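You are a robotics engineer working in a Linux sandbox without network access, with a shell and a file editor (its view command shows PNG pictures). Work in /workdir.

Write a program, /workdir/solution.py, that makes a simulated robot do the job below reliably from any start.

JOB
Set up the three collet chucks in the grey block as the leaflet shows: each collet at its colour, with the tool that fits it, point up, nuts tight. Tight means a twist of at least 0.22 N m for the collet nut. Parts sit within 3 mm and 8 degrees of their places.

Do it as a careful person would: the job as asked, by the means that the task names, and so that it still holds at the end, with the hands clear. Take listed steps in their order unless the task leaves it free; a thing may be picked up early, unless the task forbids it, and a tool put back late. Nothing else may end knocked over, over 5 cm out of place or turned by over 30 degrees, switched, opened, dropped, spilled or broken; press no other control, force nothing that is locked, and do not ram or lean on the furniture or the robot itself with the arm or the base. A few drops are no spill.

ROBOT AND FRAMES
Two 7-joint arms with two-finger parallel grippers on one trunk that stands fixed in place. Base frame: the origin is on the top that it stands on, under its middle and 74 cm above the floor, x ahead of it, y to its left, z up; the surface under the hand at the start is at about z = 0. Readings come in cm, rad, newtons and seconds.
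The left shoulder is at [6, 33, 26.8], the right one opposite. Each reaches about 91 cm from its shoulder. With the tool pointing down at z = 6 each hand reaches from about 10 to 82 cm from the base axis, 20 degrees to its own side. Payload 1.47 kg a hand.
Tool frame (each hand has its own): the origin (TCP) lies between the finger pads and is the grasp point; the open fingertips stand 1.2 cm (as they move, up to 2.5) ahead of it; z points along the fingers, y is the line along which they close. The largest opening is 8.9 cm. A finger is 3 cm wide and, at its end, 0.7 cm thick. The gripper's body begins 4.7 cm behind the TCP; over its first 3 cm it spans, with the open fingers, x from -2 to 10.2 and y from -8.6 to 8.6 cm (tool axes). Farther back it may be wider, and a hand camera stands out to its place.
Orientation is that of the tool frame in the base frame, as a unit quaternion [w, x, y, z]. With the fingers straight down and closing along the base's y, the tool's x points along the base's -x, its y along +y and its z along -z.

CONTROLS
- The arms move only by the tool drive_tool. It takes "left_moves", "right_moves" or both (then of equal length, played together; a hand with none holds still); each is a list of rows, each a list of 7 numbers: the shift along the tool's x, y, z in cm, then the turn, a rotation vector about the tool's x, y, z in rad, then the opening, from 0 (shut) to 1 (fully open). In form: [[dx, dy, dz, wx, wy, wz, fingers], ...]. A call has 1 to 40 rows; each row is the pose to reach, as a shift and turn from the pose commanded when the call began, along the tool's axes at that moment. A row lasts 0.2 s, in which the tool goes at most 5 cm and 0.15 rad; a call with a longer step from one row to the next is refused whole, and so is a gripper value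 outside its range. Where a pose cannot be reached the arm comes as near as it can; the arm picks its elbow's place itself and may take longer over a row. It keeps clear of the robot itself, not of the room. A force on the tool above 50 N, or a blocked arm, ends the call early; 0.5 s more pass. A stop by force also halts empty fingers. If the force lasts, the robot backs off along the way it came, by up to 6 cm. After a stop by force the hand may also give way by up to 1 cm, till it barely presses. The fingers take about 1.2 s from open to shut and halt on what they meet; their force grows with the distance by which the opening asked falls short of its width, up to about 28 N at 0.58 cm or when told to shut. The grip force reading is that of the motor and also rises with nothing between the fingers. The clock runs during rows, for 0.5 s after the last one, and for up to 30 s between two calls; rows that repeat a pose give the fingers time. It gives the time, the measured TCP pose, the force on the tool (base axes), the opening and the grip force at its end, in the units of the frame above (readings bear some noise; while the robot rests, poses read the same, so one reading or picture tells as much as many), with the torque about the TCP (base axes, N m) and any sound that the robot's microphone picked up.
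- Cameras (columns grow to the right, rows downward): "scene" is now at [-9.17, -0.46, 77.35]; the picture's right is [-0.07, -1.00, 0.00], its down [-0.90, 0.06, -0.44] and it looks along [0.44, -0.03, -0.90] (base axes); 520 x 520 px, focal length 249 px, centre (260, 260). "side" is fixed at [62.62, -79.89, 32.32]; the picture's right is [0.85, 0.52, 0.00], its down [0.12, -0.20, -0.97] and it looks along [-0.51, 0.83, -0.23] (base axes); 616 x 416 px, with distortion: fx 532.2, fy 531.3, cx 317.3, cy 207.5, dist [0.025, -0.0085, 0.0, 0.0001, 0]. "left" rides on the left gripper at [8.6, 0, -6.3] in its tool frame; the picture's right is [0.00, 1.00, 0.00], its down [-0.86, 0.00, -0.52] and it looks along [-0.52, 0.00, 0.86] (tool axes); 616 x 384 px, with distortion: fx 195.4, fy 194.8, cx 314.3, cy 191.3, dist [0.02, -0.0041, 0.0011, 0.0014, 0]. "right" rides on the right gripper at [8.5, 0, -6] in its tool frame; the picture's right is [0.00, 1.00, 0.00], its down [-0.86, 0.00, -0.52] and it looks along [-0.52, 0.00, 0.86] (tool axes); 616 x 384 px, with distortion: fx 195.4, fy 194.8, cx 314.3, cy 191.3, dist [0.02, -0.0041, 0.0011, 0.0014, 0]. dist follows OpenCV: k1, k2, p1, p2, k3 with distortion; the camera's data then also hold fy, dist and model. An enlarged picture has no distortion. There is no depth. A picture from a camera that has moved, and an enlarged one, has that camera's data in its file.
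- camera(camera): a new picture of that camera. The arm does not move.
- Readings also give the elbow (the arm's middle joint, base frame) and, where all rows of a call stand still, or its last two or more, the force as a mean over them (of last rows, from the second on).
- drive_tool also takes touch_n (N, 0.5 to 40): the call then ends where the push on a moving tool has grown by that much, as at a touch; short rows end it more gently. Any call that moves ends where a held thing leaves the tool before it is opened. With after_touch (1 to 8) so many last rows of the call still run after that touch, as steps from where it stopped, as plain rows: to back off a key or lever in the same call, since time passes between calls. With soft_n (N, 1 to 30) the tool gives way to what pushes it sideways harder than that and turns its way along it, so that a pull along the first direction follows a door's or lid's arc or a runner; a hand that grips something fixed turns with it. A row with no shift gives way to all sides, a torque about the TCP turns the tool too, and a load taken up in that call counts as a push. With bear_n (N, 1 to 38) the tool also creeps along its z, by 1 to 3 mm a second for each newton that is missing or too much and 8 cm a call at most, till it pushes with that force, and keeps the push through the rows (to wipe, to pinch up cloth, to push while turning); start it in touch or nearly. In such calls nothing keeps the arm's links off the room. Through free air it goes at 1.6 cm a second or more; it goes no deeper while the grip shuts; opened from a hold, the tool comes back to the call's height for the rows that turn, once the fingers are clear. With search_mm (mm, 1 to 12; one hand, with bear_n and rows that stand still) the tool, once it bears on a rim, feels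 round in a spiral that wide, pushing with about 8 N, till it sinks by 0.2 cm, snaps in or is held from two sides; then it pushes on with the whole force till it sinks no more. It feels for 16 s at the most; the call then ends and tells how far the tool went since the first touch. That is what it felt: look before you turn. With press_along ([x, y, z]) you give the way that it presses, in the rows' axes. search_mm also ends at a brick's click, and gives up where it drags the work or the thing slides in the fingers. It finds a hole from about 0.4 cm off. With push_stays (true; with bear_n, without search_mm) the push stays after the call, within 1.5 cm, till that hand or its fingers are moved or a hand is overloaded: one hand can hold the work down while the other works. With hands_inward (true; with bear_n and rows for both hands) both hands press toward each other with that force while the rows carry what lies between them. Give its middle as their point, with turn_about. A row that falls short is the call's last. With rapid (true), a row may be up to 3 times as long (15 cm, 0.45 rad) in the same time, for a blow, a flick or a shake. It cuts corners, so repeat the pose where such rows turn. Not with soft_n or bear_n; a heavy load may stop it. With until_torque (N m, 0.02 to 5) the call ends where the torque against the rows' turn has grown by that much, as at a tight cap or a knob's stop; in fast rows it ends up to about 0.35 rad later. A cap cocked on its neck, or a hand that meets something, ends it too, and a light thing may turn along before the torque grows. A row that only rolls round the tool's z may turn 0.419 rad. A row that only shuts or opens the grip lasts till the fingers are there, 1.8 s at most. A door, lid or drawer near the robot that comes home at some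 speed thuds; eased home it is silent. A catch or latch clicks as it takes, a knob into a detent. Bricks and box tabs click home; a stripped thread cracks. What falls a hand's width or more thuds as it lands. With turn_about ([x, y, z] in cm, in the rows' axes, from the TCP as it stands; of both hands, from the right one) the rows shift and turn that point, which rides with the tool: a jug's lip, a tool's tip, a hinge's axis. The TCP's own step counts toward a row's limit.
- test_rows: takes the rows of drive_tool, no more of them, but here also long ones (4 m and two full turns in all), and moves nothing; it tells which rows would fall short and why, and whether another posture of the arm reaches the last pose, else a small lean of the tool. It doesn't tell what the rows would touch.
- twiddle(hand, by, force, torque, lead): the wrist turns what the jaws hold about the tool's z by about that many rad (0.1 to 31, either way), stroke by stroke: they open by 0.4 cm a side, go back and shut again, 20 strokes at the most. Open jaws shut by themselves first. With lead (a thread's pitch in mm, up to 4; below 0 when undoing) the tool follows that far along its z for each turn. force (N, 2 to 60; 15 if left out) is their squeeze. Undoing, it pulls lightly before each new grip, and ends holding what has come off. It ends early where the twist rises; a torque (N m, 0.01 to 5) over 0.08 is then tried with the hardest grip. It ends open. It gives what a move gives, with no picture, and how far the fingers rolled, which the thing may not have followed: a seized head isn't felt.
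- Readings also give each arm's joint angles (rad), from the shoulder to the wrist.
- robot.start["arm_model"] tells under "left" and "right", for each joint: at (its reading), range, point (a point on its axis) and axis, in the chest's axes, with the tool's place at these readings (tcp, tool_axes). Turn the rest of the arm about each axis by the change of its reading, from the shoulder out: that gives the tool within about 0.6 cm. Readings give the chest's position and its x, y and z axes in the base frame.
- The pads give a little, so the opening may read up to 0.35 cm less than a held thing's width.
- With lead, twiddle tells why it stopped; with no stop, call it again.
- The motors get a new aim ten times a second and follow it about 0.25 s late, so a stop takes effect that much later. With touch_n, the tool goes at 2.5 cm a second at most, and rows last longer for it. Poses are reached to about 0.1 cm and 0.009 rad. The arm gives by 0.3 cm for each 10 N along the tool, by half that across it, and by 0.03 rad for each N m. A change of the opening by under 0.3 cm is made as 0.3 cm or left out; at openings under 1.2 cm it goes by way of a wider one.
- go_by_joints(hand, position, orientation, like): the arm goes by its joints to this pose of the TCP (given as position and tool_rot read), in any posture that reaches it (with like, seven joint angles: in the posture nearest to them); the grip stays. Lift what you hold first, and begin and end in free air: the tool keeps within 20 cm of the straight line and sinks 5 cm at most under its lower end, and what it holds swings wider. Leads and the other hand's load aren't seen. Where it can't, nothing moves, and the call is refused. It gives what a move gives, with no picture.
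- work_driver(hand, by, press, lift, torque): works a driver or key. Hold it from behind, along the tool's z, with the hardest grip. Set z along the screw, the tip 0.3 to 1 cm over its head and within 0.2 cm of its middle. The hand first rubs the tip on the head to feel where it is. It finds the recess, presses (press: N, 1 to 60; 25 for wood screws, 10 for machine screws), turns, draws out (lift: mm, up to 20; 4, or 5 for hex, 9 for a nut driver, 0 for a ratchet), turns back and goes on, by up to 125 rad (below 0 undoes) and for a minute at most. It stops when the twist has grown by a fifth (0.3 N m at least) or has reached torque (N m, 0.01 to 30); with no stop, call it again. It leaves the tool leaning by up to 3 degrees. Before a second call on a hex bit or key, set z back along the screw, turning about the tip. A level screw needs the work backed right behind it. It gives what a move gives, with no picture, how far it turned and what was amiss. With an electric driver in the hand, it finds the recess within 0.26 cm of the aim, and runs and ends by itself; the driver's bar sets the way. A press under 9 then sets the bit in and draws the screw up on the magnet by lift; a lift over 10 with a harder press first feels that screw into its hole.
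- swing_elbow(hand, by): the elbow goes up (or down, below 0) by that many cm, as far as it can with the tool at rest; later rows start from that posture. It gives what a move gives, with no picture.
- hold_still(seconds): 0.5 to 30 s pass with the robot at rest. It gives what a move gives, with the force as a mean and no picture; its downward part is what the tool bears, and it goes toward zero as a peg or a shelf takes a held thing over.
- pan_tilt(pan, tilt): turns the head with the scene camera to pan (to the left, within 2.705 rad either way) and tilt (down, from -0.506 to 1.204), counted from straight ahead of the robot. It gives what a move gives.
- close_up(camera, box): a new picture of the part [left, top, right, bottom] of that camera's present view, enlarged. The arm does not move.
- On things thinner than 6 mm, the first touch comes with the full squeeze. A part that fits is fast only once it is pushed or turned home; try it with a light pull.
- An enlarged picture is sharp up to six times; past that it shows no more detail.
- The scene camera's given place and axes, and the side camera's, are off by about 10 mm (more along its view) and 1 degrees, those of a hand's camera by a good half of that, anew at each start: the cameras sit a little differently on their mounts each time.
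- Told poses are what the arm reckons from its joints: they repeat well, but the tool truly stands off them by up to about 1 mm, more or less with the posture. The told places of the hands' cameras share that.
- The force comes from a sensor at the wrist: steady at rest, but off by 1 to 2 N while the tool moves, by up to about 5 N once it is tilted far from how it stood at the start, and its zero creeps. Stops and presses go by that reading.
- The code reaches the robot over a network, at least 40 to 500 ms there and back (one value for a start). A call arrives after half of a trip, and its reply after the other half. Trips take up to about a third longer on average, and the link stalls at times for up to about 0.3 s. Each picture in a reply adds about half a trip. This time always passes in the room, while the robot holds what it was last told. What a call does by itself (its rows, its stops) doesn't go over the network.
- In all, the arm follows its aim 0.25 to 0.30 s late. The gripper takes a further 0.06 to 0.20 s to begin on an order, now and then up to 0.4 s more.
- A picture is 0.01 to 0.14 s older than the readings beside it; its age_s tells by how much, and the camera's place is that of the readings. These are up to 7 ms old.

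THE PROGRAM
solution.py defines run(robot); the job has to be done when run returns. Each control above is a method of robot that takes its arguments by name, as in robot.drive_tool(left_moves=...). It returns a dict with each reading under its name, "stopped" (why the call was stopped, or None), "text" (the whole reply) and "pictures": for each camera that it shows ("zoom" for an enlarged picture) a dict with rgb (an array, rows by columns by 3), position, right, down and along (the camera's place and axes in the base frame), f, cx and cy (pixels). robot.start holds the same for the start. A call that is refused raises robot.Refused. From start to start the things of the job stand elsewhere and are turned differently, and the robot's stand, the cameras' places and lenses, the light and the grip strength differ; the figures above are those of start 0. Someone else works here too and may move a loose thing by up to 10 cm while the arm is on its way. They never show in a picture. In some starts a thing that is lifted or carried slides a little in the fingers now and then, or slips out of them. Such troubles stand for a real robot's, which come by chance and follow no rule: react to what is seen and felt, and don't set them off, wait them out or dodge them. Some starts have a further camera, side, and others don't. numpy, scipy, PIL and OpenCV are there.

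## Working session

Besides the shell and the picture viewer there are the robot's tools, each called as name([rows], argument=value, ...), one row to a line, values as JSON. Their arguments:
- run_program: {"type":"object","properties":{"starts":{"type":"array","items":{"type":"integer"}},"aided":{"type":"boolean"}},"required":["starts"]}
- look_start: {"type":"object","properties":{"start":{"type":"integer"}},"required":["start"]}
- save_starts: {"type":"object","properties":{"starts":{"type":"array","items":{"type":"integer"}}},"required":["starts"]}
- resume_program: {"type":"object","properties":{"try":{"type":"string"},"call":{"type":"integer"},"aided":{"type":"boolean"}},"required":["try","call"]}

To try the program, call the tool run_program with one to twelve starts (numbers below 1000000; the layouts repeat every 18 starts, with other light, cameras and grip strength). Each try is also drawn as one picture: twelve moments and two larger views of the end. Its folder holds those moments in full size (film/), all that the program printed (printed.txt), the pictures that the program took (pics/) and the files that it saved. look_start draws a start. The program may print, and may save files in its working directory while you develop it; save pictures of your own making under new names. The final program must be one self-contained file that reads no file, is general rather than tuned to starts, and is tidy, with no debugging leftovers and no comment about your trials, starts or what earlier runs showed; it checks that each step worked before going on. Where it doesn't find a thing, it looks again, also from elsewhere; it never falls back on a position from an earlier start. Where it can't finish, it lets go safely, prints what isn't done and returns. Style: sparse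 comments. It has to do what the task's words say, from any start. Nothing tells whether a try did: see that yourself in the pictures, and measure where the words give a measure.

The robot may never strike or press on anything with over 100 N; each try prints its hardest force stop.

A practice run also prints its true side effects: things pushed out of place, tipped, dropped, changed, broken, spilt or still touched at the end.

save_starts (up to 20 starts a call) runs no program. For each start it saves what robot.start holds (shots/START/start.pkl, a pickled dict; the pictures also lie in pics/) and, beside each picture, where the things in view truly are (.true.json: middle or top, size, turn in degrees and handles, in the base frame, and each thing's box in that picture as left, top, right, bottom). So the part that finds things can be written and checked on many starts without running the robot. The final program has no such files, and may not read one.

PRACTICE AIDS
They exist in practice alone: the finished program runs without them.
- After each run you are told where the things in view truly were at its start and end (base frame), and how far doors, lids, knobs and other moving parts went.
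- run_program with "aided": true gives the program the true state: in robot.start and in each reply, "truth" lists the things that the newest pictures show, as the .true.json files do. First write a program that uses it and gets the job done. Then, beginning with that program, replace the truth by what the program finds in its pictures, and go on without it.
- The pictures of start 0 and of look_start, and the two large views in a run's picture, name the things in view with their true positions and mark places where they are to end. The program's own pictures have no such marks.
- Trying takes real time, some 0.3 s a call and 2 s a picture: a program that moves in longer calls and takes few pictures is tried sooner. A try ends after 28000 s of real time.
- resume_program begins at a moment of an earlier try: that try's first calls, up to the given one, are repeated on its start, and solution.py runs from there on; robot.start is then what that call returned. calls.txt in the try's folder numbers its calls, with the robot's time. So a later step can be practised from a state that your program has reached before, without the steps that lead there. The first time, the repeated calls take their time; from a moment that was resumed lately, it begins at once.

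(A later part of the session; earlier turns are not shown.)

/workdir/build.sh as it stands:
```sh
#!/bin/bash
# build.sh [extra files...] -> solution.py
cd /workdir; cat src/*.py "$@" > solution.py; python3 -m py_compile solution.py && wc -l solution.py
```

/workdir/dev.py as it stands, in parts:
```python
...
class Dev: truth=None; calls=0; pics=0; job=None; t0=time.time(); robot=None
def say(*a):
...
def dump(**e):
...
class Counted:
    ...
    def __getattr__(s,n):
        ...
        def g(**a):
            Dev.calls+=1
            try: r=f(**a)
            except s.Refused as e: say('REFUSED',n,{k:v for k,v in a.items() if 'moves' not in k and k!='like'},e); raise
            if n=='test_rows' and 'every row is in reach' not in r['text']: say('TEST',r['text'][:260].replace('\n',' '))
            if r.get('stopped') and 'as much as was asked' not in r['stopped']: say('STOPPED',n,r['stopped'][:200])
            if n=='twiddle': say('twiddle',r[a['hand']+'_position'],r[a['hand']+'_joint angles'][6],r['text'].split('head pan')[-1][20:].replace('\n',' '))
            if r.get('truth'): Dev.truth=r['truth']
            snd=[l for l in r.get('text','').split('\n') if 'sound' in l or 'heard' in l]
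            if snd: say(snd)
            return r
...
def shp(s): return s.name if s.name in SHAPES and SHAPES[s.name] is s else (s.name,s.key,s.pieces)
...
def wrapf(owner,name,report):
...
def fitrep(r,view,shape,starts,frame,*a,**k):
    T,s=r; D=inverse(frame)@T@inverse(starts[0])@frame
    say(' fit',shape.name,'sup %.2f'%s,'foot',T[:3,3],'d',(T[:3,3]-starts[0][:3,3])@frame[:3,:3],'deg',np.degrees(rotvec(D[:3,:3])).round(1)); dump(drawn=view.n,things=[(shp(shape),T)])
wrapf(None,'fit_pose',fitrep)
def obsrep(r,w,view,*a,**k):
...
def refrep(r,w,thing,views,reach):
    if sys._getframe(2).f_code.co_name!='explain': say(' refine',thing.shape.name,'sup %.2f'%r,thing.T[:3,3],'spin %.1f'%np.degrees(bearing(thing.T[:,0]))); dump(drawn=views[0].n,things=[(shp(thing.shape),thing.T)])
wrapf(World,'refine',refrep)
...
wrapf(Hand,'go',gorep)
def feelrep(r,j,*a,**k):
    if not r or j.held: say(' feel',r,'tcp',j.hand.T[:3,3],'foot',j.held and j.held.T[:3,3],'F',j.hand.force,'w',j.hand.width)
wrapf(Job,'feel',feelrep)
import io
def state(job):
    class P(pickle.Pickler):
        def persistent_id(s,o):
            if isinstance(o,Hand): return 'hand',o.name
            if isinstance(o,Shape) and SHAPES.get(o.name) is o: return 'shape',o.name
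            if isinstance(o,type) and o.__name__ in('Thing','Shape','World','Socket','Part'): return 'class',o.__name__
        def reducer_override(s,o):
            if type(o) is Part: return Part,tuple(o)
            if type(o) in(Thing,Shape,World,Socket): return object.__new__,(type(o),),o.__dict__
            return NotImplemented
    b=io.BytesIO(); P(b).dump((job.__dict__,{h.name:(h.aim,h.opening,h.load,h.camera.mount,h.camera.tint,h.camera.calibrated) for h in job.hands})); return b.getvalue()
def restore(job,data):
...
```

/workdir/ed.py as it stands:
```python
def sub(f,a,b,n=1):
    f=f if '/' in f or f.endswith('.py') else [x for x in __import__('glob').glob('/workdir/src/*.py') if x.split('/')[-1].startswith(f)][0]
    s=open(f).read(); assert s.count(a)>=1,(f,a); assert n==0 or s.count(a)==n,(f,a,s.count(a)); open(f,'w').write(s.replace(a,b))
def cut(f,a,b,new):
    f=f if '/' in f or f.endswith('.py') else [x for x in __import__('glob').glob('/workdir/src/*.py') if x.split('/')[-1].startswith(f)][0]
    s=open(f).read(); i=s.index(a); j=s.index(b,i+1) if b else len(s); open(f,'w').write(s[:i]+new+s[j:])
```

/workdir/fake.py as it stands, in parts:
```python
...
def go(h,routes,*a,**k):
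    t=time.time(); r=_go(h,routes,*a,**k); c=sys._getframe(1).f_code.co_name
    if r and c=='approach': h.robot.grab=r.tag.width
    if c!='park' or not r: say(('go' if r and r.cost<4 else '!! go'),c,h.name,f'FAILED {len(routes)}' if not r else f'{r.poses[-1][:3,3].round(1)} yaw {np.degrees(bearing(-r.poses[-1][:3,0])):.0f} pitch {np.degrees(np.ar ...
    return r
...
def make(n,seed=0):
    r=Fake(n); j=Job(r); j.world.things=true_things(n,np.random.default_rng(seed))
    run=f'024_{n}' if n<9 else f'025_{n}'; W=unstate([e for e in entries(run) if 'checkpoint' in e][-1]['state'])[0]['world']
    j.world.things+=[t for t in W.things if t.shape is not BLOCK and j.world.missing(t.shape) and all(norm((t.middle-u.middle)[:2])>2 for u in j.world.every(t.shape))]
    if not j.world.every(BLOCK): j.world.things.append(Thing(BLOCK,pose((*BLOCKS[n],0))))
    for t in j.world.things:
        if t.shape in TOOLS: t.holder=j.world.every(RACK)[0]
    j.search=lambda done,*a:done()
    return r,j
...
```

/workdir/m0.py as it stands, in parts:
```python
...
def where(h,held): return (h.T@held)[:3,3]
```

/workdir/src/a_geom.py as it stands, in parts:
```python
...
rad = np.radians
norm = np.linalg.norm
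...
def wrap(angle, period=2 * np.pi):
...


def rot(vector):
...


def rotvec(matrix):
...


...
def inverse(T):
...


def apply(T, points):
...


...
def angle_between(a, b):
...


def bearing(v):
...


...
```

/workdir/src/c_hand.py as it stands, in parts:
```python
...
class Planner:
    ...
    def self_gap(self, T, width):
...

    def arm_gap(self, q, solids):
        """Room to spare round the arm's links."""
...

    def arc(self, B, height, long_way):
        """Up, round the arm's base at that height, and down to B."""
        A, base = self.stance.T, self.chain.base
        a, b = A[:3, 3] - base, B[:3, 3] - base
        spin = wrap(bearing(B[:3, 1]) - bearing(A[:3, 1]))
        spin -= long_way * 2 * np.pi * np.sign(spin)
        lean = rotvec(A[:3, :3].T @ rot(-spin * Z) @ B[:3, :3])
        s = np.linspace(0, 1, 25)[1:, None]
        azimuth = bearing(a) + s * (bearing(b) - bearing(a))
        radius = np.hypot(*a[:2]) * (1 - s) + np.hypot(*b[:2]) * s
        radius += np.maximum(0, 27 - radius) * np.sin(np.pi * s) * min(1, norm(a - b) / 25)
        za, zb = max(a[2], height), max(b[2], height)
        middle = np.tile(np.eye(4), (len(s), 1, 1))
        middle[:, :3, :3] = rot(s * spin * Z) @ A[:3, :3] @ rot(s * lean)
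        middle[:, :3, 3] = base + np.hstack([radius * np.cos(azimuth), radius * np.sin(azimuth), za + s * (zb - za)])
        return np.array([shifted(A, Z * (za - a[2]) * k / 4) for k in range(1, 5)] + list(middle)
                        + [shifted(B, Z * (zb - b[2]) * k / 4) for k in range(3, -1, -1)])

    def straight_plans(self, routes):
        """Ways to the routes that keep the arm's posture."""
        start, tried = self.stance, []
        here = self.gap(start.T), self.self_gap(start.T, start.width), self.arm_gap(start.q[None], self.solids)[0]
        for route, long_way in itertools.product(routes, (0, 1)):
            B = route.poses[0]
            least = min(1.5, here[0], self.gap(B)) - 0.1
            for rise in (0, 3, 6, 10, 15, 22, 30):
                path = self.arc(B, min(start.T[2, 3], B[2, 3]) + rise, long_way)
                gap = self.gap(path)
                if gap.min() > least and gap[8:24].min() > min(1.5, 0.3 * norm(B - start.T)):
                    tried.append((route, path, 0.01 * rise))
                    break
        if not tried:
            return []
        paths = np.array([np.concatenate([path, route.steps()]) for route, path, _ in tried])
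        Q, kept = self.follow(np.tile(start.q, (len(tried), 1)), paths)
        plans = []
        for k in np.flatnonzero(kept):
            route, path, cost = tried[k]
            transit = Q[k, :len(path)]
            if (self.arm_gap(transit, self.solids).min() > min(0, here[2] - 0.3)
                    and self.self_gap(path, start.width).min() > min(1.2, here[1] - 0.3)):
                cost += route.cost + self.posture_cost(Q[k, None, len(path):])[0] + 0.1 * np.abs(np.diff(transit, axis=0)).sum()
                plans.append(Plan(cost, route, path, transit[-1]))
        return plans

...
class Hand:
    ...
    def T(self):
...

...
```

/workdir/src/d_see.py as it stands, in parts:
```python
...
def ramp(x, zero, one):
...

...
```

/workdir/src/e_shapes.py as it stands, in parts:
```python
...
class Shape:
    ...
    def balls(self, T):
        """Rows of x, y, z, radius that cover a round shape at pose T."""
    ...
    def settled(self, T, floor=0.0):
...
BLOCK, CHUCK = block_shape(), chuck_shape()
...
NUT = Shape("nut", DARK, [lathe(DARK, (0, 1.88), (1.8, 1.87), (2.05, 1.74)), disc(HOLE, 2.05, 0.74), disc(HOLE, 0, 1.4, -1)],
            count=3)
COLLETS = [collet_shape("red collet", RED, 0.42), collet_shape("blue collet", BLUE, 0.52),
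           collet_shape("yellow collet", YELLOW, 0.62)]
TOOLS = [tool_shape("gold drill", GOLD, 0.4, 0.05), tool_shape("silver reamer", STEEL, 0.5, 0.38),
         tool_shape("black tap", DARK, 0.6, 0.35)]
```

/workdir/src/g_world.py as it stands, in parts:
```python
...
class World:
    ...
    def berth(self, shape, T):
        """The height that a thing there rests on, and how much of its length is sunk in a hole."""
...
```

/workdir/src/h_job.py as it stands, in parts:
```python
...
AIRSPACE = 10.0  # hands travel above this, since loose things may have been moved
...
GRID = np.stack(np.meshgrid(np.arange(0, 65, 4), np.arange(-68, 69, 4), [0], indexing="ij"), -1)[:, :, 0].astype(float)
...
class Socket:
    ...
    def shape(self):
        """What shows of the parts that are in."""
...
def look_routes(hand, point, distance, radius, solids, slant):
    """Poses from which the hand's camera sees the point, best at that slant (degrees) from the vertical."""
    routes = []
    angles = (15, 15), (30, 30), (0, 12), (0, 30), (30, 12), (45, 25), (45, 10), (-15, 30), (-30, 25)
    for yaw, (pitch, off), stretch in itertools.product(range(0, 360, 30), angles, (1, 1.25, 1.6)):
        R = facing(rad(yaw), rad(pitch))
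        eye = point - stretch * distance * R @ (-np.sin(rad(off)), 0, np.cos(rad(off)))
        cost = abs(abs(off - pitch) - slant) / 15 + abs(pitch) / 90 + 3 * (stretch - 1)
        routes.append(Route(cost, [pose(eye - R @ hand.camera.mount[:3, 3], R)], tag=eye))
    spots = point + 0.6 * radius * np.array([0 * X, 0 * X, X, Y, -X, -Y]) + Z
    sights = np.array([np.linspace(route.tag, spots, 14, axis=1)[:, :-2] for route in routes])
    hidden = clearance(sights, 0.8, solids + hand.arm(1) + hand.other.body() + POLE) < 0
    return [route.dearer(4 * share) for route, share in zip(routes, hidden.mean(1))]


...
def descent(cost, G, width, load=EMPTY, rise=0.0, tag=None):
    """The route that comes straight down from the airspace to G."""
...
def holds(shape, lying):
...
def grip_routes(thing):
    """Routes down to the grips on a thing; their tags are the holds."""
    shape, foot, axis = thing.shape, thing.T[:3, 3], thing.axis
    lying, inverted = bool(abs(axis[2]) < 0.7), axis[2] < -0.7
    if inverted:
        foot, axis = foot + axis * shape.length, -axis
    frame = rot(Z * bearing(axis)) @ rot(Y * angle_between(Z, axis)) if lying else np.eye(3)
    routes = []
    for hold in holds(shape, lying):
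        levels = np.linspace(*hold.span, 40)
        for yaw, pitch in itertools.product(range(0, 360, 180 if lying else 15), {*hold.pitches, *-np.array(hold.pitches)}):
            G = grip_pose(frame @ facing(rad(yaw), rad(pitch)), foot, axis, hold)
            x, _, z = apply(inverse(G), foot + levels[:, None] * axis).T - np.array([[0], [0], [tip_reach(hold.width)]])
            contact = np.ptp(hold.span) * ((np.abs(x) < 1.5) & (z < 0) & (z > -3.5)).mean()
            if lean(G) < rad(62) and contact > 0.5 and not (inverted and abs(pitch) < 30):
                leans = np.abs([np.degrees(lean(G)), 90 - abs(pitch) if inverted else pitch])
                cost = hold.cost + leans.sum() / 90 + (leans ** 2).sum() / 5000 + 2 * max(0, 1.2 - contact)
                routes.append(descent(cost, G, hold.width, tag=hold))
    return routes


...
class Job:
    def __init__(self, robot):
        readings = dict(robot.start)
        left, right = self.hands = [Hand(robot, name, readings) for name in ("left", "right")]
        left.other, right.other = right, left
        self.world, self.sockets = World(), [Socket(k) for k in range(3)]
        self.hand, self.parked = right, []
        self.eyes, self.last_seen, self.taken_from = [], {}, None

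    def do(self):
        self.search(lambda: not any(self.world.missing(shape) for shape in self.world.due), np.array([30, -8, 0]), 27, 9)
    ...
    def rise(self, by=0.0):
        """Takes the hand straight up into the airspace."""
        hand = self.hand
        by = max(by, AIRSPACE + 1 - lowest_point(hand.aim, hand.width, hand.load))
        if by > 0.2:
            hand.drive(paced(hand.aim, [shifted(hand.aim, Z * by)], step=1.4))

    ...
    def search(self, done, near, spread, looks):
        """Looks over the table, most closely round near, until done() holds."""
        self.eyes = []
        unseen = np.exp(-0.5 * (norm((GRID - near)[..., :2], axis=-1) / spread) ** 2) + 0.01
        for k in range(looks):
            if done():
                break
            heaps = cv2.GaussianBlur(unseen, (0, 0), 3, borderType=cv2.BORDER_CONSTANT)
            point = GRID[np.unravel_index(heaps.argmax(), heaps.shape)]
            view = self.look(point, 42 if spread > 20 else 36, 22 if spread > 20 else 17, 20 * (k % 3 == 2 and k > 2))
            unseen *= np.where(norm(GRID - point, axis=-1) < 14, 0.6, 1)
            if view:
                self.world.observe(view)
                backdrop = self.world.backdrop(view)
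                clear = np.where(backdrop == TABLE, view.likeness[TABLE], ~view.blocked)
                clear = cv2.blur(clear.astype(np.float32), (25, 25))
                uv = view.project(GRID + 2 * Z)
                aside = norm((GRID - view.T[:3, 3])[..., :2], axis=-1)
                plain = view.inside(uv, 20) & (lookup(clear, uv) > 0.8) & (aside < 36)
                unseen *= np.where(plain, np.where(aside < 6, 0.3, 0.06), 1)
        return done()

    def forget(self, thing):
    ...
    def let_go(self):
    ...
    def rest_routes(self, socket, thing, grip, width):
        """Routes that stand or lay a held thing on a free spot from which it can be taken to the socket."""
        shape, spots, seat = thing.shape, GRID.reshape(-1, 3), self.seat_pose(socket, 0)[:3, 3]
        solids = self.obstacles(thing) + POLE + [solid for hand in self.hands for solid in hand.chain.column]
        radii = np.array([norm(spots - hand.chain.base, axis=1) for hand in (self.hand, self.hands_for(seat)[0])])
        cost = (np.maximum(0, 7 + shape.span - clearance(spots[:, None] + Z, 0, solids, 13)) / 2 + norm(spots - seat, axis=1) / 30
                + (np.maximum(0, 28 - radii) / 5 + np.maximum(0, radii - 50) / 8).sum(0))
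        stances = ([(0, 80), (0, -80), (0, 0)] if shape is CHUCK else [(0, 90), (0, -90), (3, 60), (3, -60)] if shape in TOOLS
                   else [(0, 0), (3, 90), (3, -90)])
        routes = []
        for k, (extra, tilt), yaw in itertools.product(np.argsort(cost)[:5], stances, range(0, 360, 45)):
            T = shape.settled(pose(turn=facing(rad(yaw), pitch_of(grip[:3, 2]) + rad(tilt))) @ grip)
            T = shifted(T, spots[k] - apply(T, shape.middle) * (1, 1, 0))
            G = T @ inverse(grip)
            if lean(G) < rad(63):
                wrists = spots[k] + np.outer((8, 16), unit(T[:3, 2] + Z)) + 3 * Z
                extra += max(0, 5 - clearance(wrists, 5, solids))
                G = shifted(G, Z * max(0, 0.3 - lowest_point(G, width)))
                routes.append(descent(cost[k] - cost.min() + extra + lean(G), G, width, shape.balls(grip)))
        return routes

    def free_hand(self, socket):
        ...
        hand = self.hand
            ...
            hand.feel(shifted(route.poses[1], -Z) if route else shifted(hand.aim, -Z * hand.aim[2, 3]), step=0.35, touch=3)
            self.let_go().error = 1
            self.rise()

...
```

View /workdir/v/a.png

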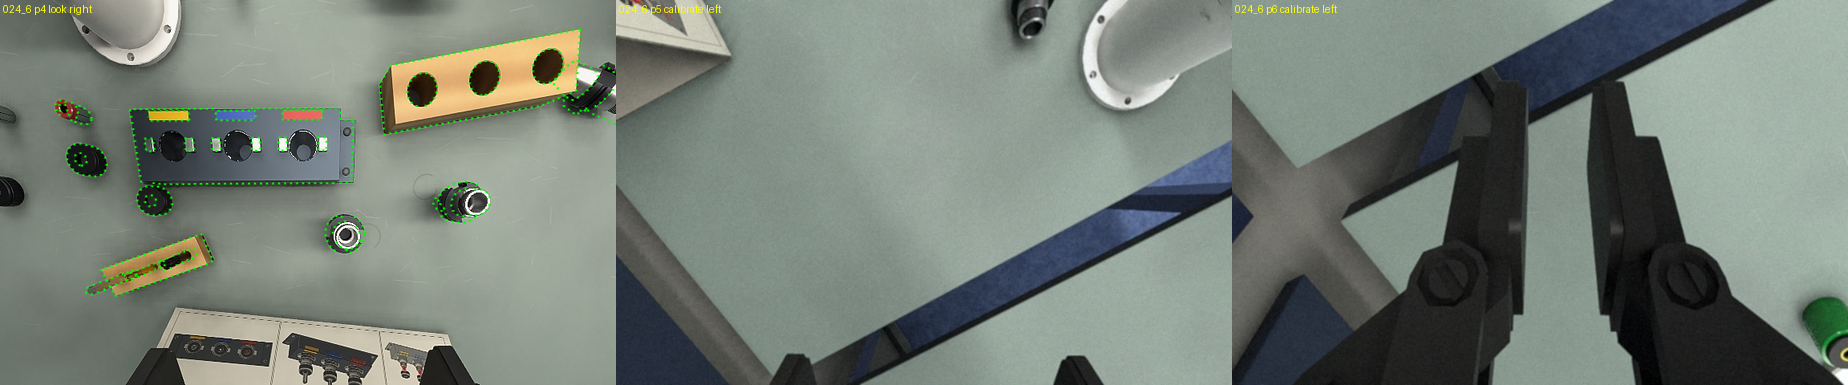

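```bash
cd /workdir && sed -i "s/if r and c=='approach': h.robot.grab=r.tag.width/if r and isinstance(r.tag,Hold): h.robot.grab=r.tag.width/" fake.py; python3 t5.py 1; python3 t5.py 7
```

```text
start [  6.9  -21.14  16.67] [ 0.04  1.09  1.61  2.34 -1.82  0.83 -2.05] gap 1.00 self 2.92 arm 5.79
yaw -29 0 1.0/K/4.5/2.9/1.6 1.8/K/4.5/1.2/1.6 2.5/K/4.5/-0.5/1.7 2.8/K/4.5/-1.7/1.7 2.8/K/4.5/-1.8/1.7 2.8/K/4.4/-1.8/1.7
yaw -14 0 1.0/K/5.8/2.9/1.0 1.8/K/6.0/1.2/1.0 2.5/K/6.2/-0.5/1.0 2.8/K/6.5/-1.7/1.0 2.8/K/6.8/-1.8/1.0 2.8/K/7.2/-1.8/1.0
yaw 1 0 1.0/K/5.8/2.9/0.4 1.8/K/6.0/1.2/0.4 2.5/K/6.2/-0.5/0.4 2.8/K/6.5/-1.7/0.4 2.8/K/6.8/-1.8/0.4 2.8/K/7.3/-1.8/0.4
yaw 16 0 1.0/K/5.3/2.9/0.0 1.8/K/5.9/1.2/0.0 2.5/K/6.2/-0.5/0.0 2.8/K/6.5/-1.7/0.0 2.8/K/6.8/-1.8/0.0 2.8/K/7.3/-1.8/0.0
yaw 31 0 1.0/K/4.2/2.9/0.0 1.8/K/4.9/1.2/0.0 2.5/K/5.7/-0.5/0.0 2.8/K/6.5/-1.7/0.0 2.8/K/6.8/-1.8/0.0 2.8/K/7.3/-1.8/0.0
yaw 46 0 1.0/K/3.5/2.9/0.0 1.8/K/4.1/1.2/0.0 2.5/K/5.0/-0.5/0.0 2.8/K/6.1/-1.7/0.0 2.8/K/6.8/-1.8/0.0 2.8/K/7.3/-1.8/0.0
yaw 61 0 1.0/K/3.0/2.9/0.0 1.8/K/3.6/1.2/0.0 2.5/K/4.4/-0.5/0.0 2.8/K/5.5/-1.7/0.0 2.8/K/6.8/-1.8/0.0 2.8/K/7.3/-1.8/0.0
yaw 76 0 1.0/K/2.6/2.9/0.0 1.8/K/3.2/1.2/0.0 2.5/K/4.0/-0.5/0.0 2.8/K/5.2/-1.7/0.0 2.8/K/6.5/-1.8/0.0 2.8/K/7.3/-1.8/0.0
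yaw 91 1 1.0/K/2.3/2.9/0.0 1.8/K/3.0/1.2/0.0 2.5/K/3.8/-0.5/0.0 2.8/K/4.9/-1.7/0.0 2.8/K/6.2/-1.8/0.0 2.8/K/7.3/-1.8/0.0
yaw 106 1 1.0/K/2.1/2.9/0.0 1.8/K/2.8/1.2/0.0 2.5/K/3.3/-0.5/0.0 2.8/K/4.6/-1.7/0.0 2.8/K/2.9/-1.8/0.0 2.8/K/7.1/-1.8/0.1
yaw 121 1 1.0/K/1.7/2.9/0.0 1.8/K/1.8/1.2/0.0 2.5/K/2.0/-0.5/0.0 2.8/K/2.7/-1.7/0.0 2.8/K/1.9/-1.8/0.0 2.8/K/3.2/-1.8/0.1
yaw 136 1 1.0/K/0.7/2.9/0.0 1.8/K/0.7/1.2/0.0 2.5/K/1.0/-0.5/0.0 2.8/K/1.9/-1.7/0.0 2.8/K/1.0/-1.8/0.0 2.8/K/2.4/-1.8/0.3
yaw 151 1 1.0/K/-0.2/2.9/0.0 1.8/K/-0.2/1.2/0.0 2.5/K/0.1/-0.5/0.0 2.8/K/1.1/-1.7/0.0 2.8/K/0.1/-1.8/0.0 2.8/K/1.6/-1.8/0.6
yaw 166 1 1.0/K/-1.0/2.7/0.0 1.8/K/-1.1/1.2/0.0 2.5/K/-0.8/-0.5/0.0 2.8/K/0.5/-1.7/0.0 2.8/K/-0.6/-1.8/0.0 2.8/K/1.0/-1.8/0.6
yaw -179 1 1.0/K/-1.7/2.2/0.0 1.8/K/-1.7/1.2/0.0 2.5/K/-1.4/-0.5/0.0 2.8/K/-0.2/-1.7/0.0 2.8/K/-1.3/-1.8/0.0 2.8/K/0.3/-1.8/0.7
yaw -164 1 1.0/K/-2.3/1.6/0.0 1.8/K/-2.6/1.2/0.0 2.5/K/-2.3/-0.5/0.0 2.8/K/-0.7/-1.7/0.0 2.8/K/-1.8/-1.8/0.0 2.8/K/-0.0/-1.8/inf
yaw -149 1 1.0/K/-2.9/1.0/0.0 1.8/K/-3.1/1.2/0.0 2.5/K/-2.7/-0.5/0.0 2.8/K/-1.3/-1.7/0.0 2.8/K/-2.5/-1.8/0.0 2.8/-/-0.4/-1.8/0.7
yaw -134 1 1.0/K/-3.5/0.4/0.0 1.8/K/-3.8/0.9/0.0 2.5/K/-3.5/-0.5/0.0 2.8/K/-1.7/-1.7/0.0 2.8/K/-3.0/-1.8/0.0 2.8/-/-1.1/-1.8/inf
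yaw -119 1 1.0/-/-4.1/-0.0/0.0 1.8/K/-4.4/0.6/0.0 2.5/K/-4.0/-0.5/0.0 2.8/K/-2.2/-1.7/0.0 2.8/K/-3.4/-1.8/0.0 2.8/-/-1.5/-1.8/0.0
yaw -104 1 1.0/-/-4.4/-0.7/1.1 1.8/K/-4.7/0.0/0.5 2.5/K/-4.3/-0.5/0.5 2.8/K/-2.7/-1.7/0.5 2.8/K/-4.1/-1.8/0.6 2.8/K/-2.0/-1.8/0.6
yaw -74 0 1.0/K/3.8/2.9/1.8 1.8/K/3.8/1.2/1.9 2.5/K/3.9/-0.5/2.0 2.8/K/4.0/-1.7/2.1 2.8/K/1.3/-1.8/2.2 2.8/-/-3.1/-1.8/2.8
yaw -59 0 1.0/K/2.7/2.9/2.2 1.8/K/2.7/1.2/2.2 2.5/K/2.7/-0.5/2.3 2.8/K/2.7/-1.7/2.5 2.8/K/2.7/-1.8/2.6 2.8/K/1.9/-1.8/2.8
yaw -44 0 1.0/K/2.9/2.9/2.2 1.8/K/2.9/1.2/2.2 2.5/K/2.9/-0.5/2.3 2.8/K/2.8/-1.7/2.3 2.8/K/2.8/-1.8/2.4 2.8/K/2.8/-1.8/2.5
start [  7.7  -22.67  15.35] [ 1.82  0.17 -0.22  2.26  1.4   0.18  1.59] gap 1.00 self 1.53 arm 3.30
yaw 33 0 1.0/K/-2.9/1.5/inf 1.8/-/-7.9/0.9/inf 2.5/-/-8.4/-1.0/inf 2.8/-/-8.1/-2.9/inf 2.8/-/-8.1/-3.1/inf 2.8/-/-6.6/-3.1/inf
yaw 33 1 1.0/K/-1.8/1.5/0.2 1.8/K/-1.1/0.9/0.2 2.5/K/0.9/-1.0/0.2 2.8/K/3.7/-2.9/0.2 2.8/K/4.1/-3.1/0.2 2.8/-/-16.2/-3.1/inf
yaw 48 0 1.0/K/-5.3/1.5/inf 1.8/-/-7.4/0.9/inf 2.5/-/-6.9/-1.0/inf 2.8/-/-7.1/-2.9/3.2 2.8/-/-8.4/-3.1/3.2 2.8/-/-6.4/-3.1/3.2
yaw 48 1 1.0/K/-0.9/1.5/0.8 1.8/K/-0.2/0.9/0.8 2.5/K/1.7/-1.0/0.8 2.8/K/1.9/-2.9/0.8 2.8/K/1.9/-3.1/0.8 2.8/K/1.9/-3.1/0.8
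yaw 63 1 1.0/K/0.4/1.5/inf 1.8/K/0.9/0.9/inf 2.5/K/0.9/-1.0/inf 2.8/K/0.9/-2.9/inf 2.8/K/0.9/-3.1/inf 2.8/K/0.9/-3.1/inf
yaw 108 0 1.0/K/3.3/1.5/0.0 1.8/K/3.4/0.9/0.0 2.5/K/3.5/-1.0/0.0 2.8/K/3.7/-2.9/0.0 2.8/K/4.1/-3.1/0.0 2.8/K/4.7/-3.1/0.0
yaw 123 0 1.0/K/3.3/1.5/0.0 1.8/K/3.4/0.9/0.0 2.5/K/3.5/-1.0/0.0 2.8/K/3.7/-2.9/0.0 2.8/K/4.1/-3.1/0.0 2.8/K/4.7/-3.1/0.0
yaw 138 0 1.0/K/3.3/1.5/0.0 1.8/K/3.4/0.9/0.0 2.5/K/3.5/-1.0/0.0 2.8/K/3.7/-2.9/0.0 2.8/K/4.1/-3.1/0.0 2.8/K/4.7/-3.1/0.0
yaw 153 0 1.0/K/3.3/1.5/0.0 1.8/K/3.4/0.9/0.0 2.5/K/3.5/-1.0/0.0 2.8/K/3.7/-2.9/0.0 2.8/K/4.1/-3.1/0.0 2.8/K/4.7/-3.1/0.0
yaw 168 0 1.0/K/3.3/1.5/0.0 1.8/K/3.4/0.9/0.0 2.5/K/3.5/-1.0/0.0 2.8/K/3.7/-2.9/0.0 2.8/K/4.1/-3.1/0.0 2.8/K/4.7/-3.1/0.0
yaw -177 0 1.0/K/3.3/1.5/0.0 1.8/K/3.4/0.9/0.0 2.5/K/3.5/-1.0/0.0 2.8/K/3.7/-2.9/0.0 2.8/K/4.1/-3.1/0.0 2.8/K/4.7/-3.1/0.0
yaw -162 0 1.0/K/3.3/1.5/0.0 1.8/K/3.4/0.9/0.0 2.5/K/3.5/-1.0/0.0 2.8/K/3.7/-2.9/0.0 2.8/K/4.1/-3.1/0.0 2.8/K/4.7/-3.1/0.0
yaw -147 0 1.0/K/3.3/1.5/0.0 1.8/K/3.4/0.9/0.0 2.5/K/3.5/-1.0/0.0 2.8/K/3.7/-2.9/0.0 2.8/K/4.1/-3.1/0.0 2.8/K/4.7/-3.1/0.0
yaw -132 0 1.0/K/3.3/1.5/0.0 1.8/K/3.4/0.9/0.0 2.5/K/3.5/-1.0/0.0 2.8/K/3.7/-2.9/0.0 2.8/K/4.1/-3.1/0.0 2.8/K/4.7/-3.1/0.0
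yaw -117 0 1.0/K/3.3/1.5/0.3 1.8/K/3.4/0.9/0.3 2.5/K/3.5/-1.0/0.4 2.8/K/3.7/-2.9/0.5 2.8/K/4.1/-3.1/0.7 2.8/K/4.7/-3.1/0.8
yaw -102 0 1.0/K/3.3/1.5/1.2 1.8/K/3.4/0.9/1.4 2.5/K/3.5/-1.0/1.6 2.8/K/3.7/-2.9/1.8 2.8/K/4.1/-3.1/1.9 2.8/K/4.7/-3.1/2.0
yaw -87 0 1.0/K/3.3/1.5/6.1 1.8/K/3.4/0.9/6.3 2.5/K/3.0/-1.0/6.7 2.8/K/2.5/-2.9/6.9 2.8/K/2.3/-3.1/7.0 2.8/K/2.2/-3.1/7.0
yaw -87 1 1.0/-/-5.3/-1.1/6.7 1.8/-/-4.0/-0.6/6.7 2.5/-/-1.6/-1.0/6.6 2.8/K/1.3/-2.9/1.9 2.8/K/4.1/-3.1/1.2 2.8/-/-12.8/-3.1/inf
yaw -72 0 1.0/K/3.2/1.5/6.9 1.8/K/2.4/0.9/7.1 2.5/K/1.3/-1.0/7.3 2.8/K/0.9/-2.9/7.5 2.8/-/0.7/-3.1/7.5 2.8/-/0.7/-3.1/7.5
yaw -72 1 1.0/K/-4.8/-0.8/2.2 1.8/K/-3.6/-0.3/2.1 2.5/K/-1.3/-1.0/2.0 2.8/K/1.6/-2.9/1.6 2.8/K/4.1/-3.1/1.1 2.8/-/4.7/-3.1/1.2
yaw -57 0 1.0/K/3.2/1.5/6.4 1.8/K/2.3/0.9/7.0 2.5/-/1.4/-1.0/7.6 2.8/-/1.5/-2.9/7.6 2.8/-/1.5/-3.1/7.6 2.8/-/1.5/-3.1/7.6
yaw -57 1 1.0/K/-4.7/-0.4/1.7 1.8/K/-3.5/0.1/1.7 2.5/K/-1.2/-1.0/1.6 2.8/K/1.8/-2.9/1.4 2.8/K/4.1/-3.1/1.0 2.8/-/4.7/-3.1/1.1
yaw -42 0 1.0/K/1.7/1.5/5.0 1.8/-/3.2/0.9/6.9 2.5/-/3.5/-1.0/6.8 2.8/-/3.7/-2.9/6.8 2.8/-/4.1/-3.1/6.8 2.8/-/4.7/-3.1/2.8
yaw -42 1 1.0/K/-4.4/-0.1/1.1 1.8/K/-3.2/0.3/1.1 2.5/K/-1.0/-1.0/1.1 2.8/K/2.1/-2.9/0.9 2.8/K/4.1/-3.1/0.9 2.8/-/4.7/-3.1/0.9
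yaw 18 0 1.0/K/-1.9/1.5/4.7 1.8/-/-7.2/0.9/inf 2.5/-/-6.7/-1.0/inf 2.8/-/-6.8/-2.9/inf 2.8/-/-8.1/-3.1/inf 2.8/-/-7.6/-3.1/inf
yaw 18 1 1.0/K/-2.6/1.5/0.0 1.8/K/-1.7/0.9/0.0 2.5/K/0.4/-1.0/0.0 2.8/K/3.3/-2.9/0.0 2.8/K/4.1/-3.1/0.0 2.8/-/-16.6/-3.1/inf
```

```bash
cd /workdir && python3 - <<'EOF'
from ed import *
cut('c_','    def arc(','        if not tried:','''    def arc(self, B, long_way, rise, steep):
        """Round the arm's base to B, higher by rise; a steep arc goes straight up first and straight down last."""
        A, base = self.stance.T, self.chain.base
        a, b = A[:3, 3] - base, B[:3, 3] - base
        spin = wrap(bearing(B[:3, 1]) - bearing(A[:3, 1]))
        spin -= long_way * 2 * np.pi * np.sign(spin)
        tilt = rotvec(A[:3, :3].T @ rot(-spin * Z) @ B[:3, :3])
        t = np.linspace(0, 1, 33)[1:, None]
        s = ramp(t, 1 / 8, 7 / 8) if steep else t
        azimuth = bearing(a) + s * (bearing(b) - bearing(a))
        radius = np.hypot(*a[:2]) * (1 - s) + np.hypot(*b[:2]) * s
        radius += np.maximum(0, 27 - radius) * np.sin(np.pi * s) * min(1, norm(a - b) / 25)
        level = a[2] + s * (b[2] - a[2])
        level += np.maximum(0, min(a[2], b[2]) + rise - level) * np.minimum(1, (8 if steep else 3) * np.minimum(t, 1 - t))
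        path = np.tile(np.eye(4), (len(s), 1, 1))
        path[:, :3, :3] = rot(s * spin * Z) @ A[:3, :3] @ rot(s * tilt)
        path[:, :3, 3] = base + np.hstack([radius * np.cos(azimuth), radius * np.sin(azimuth), level])
        return path

    def roomy(self, path):
        """Tells whether the hand has room all along a path; near a tight end, less will do."""
        path = np.concatenate([[self.stance.T], path])
        away = norm(path - path[[0, -1], None], axis=(2, 3))
        return all((gap > np.minimum(least, (gap[[0, -1], None] - 0.15 + 0.1 * away).min(0))).all()
                   for gap, least in ((self.gap(path), 1.2), (self.self_gap(path, self.stance.width), 2.0)))

    def straight_plans(self, routes):
        """Ways to the routes that keep the arm's posture."""
        start, tried = self.stance, []
        for route, long_way in itertools.product(routes, (0, 1)):
            for rise, steep in (0, 0), (3, 0), (3, 1), (7, 0), (7, 1), (12, 0), (12, 1), (20, 1), (30, 1):
                path = self.arc(route.poses[0], long_way, rise, steep)
                if self.roomy(path):
                    tried.append((route, path, 0.01 * rise))
                    break
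''')
sub('c_','''            if (self.arm_gap(transit, self.solids).min() > min(0, here[2] - 0.3)
                    and self.self_gap(path, start.width).min() > min(1.2, here[1] - 0.3)):
''','''            if self.arm_gap(transit, self.solids).min() > least:
''')
sub('c_','''        plans = []
        for k in np.flatnonzero(kept):''','''        plans, least = [], min(0, self.arm_gap(start.q[None], self.solids)[0] - 0.3)
        for k in np.flatnonzero(kept):''')
sub('h_','''        for yaw, pitch in itertools.product(range(0, 360, 180 if lying else 15), {*hold.pitches, *-np.array(hold.pitches)}):
''','''        for yaw, pitch in itertools.product(yaws, {*hold.pitches, *-np.array(hold.pitches)}):
''')
sub('h_','''    routes = []
    for hold in holds(shape, lying):''','''    yaws = [half + roll for half in (0, 180) for roll in (0, 12, -12, 24, -24)[:5 if shape is CHUCK else 1]] if lying else range(0, 360, 15)
    routes = []
    for hold in holds(shape, lying):''')
sub('h_','''+ 2 * max(0, 1.2 - contact)
                routes.append(descent(cost, G, hold.width, tag=hold))''','''+ 2 * max(0, 1.2 - contact) + 3 * abs(G[2, 1])
                routes.append(descent(cost, G, hold.width, shape.balls(inverse(G) @ thing.T), tag=hold))''')
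sub('h_','by = max(by, AIRSPACE + 1 - lowest_point','by = max(by, AIRSPACE + 1.4 - lowest_point')
sub('h_','''            self.let_go().error = 1
''','''            thing = self.let_go()
            thing.T, thing.error = thing.shape.settled(thing.T, self.world.berth(thing.shape, thing.T)[0]), 0.7
''')
# bare table map
sub('h_','''        self.eyes, self.last_seen, self.taken_from = [], {}, None
''','''        self.eyes, self.last_seen, self.taken_from = [], {}, None
        self.bare = np.zeros(GRID.shape[:2], np.float32)
''')
sub('h_','''                unseen *= np.where(plain, np.where(aside < 6, 0.3, 0.06), 1)
''','''                unseen *= np.where(plain, np.where(aside < 6, 0.3, 0.06), 1)
                self.bare[plain] = 1
''')
sub('h_','''.sum(0))
        stances =''','''.sum(0) + 9 * (1 - cv2.blur(self.bare, (3, 3)).ravel()))
        stances =''')
sub('fake.py',"    j.search=","    j.bare[:]=1\n    j.search=")
EOF
./build.sh; (python3 fake.py 0,1,2,3,4,5,6,7,8 > v/f1.txt 2>&1 & python3 fake.py 9,10,11,12,13,14,15,16,17 > v/f2.txt 2>&1; wait); cat v/f1.txt v/f2.txt | cut -c1-150
```

```text
1885 solution.py
layout 0 25s calls 150 sim 707s undone 0

layout 1 21s calls 157 sim 737s undone 0

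layout 2 29s calls 150 sim 706s undone 0

layout 3 92s calls 160 sim 730s undone 0
== pick yellow yellow collet | !! go approach right [ 15.4 -42.8   3.3] yaw -135 pitch 50 cost 6.9 J6 1.5
layout 4 49s calls 167 sim 749s undone 0

layout 5 20s calls 158 sim 721s undone 0

layout 6 53s calls 161 sim 744s undone 0
== pick red chuck | !! go approach right FAILED 47
layout 7 28s calls 153 sim 734s undone 0
== pick red red collet | !! go approach left FAILED 331
== pick red red collet | !! go approach right [  7.7 -22.7   3.8] yaw -105 pitch -40 cost 6.2 J6 1.6
layout 8 25s calls 154 sim 726s undone 0

layout 9 24s calls 154 sim 733s undone 0
== pick yellow chuck | !! go approach right FAILED 261
layout 10 26s calls 152 sim 719s undone 0
== pick red chuck | !! go approach right [20.3 18.2  3.6] yaw -5 pitch -39 cost 4.8 J6 0.8
layout 11 33s calls 170 sim 755s undone 0
== pick blue chuck | !! go approach right FAILED 73
== pick blue chuck | !! go approach left [15.9 23.8  4.2] yaw -12 pitch -21 cost 4.4 J6 -1.1
layout 12 22s calls 155 sim 729s undone 0

layout 13 23s calls 150 sim 727s undone 0

layout 14 31s calls 159 sim 725s undone 0

layout 15 22s calls 154 sim 721s undone 0

layout 16 34s calls 172 sim 786s undone 0
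== pick red chuck | !! go approach right FAILED 16
== pick red chuck | !! go approach left FAILED 16
== pick blue chuck | !! go approach left FAILED 11
== pick blue chuck | !! go approach right FAILED 11
== pick yellow chuck | !! go approach left FAILED 11
== pick yellow chuck | !! go approach right FAILED 11
== pick yellow chuck | !! go insert right FAILED 24
== pick yellow chuck | !! yellow: the chuck has to be taken anew for the yellow place
layout 17 25s calls 151 sim 729s undone 0
```

```bash
cd /workdir && python3 - <<'EOF'
from ed import *
cut('dev.py','def feelrep','import io','''def feelrep(r,h,*a,**k):
    if not r or h.held: say(' feel',r,'tcp',h.T[:3,3],'foot',h.held and h.held.T[:3,3],'F',h.readings[h.name+'_ft_force'],'w',h.width)
wrapf(Hand,'feel',feelrep)
TRUE={'collet chuck':CHUCK,'collet nut':NUT,**{s.name:s for s in COLLETS+TOOLS}}
def vs(shape,T,R=np.eye(3)):
    m=apply(T,shape.middle); c=[t for t in Dev.truth or [] if TRUE.get(t['name']) is shape]
    if not c: return ''
    t=min(c,key=lambda t:norm(t['centre']-m)); return f"true-est {(t['centre']-m)@R} tilt {t['tilt']}/{np.degrees(angle_between(T[:3,2],Z)):.1f}"+(f" yaw {wrap(rad(t['yaw']+90)-bearing(T[:,0]),np.pi)*57.3:.1f}" if shape is CHUCK else '')
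_mg=Job.measure_grip
def mg(j,view):
    h=j.hand; R=h.T[:3,:3]; a=vs(h.held.shape,h.held.T,R); _mg(j,view); say(' GRIP prior',a,'| post',vs(h.held.shape,h.held.T,R))
Job.measure_grip=mg
_fp=fit_pose
def sightrep(r,j,socket,part,view): say(' SIGHT',part.shape.name,'sup %.2f'%r[1],'dz %.2f'%(r[0][2,3]-part.seat),vs(part.shape,r[0]))
wrapf(Job,'sight',sightrep)
''')
sub('dev.py','(h.aim,h.opening,h.load,h.camera.mount,h.camera.tint,h.camera.calibrated)','(h.aim,h.opening,(h.held,h.grip,h.grasp),h.camera.mount,h.camera.tint,h.camera.calibrated)')
sub('dev.py','h.aim,h.opening,h.load,h.camera.mount','h.aim,h.opening,(h.held,h.grip,h.grasp),h.camera.mount')
sub('dev.py',"    say(' fit',shape.name" if False else "T,s=r; D=inverse(frame)@T@inverse(starts[0])@frame\n    say(","T,s=r; D=inverse(frame)@T@inverse(starts[0])@frame\n    if sys._getframe(2).f_code.co_name!='sight': say(")
sub('dev.py',".round(1)); dump(drawn=view.n,things=[(shp(shape),T)])",".round(1))\n    dump(drawn=view.n,things=[(shp(shape),T)])")
sub('dev.py',"            if n=='twiddle':","            if 'search_mm' in a: say('SEARCH',r['text'].split('head pan')[-1][20:].replace('\\n',' '),r['stopped'])\n            if n=='twiddle':")
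sub('dev.py',"'spin %.1f'%np.degrees(bearing(thing.T[:,0])))","vs(thing.shape,thing.T))")
sub('dev.py',"if r.get('stopped') and 'as much as was asked' not in r['stopped']: say('STOPPED',n,r['stopped'][:200])","if r.get('stopped') and 'as much as was asked' not in r['stopped']: say('STOPPED',n,r['stopped'][:200],r['left_width'],r['right_width'])")
sub('dev.py',"say('REFUSED',n,{k:v for k,v in a.items() if 'moves' not in k and k!='like'},e)","say('REFUSED',n,np.round(a.get('position',0),1),e)")
sub('dev.py',"say('TEST',r['text'][:260]","say('TEST',r['text'][r['text'].find('(row'):][:150]")
EOF
./build.sh dev.py
```

```text
1997 solution.py
```

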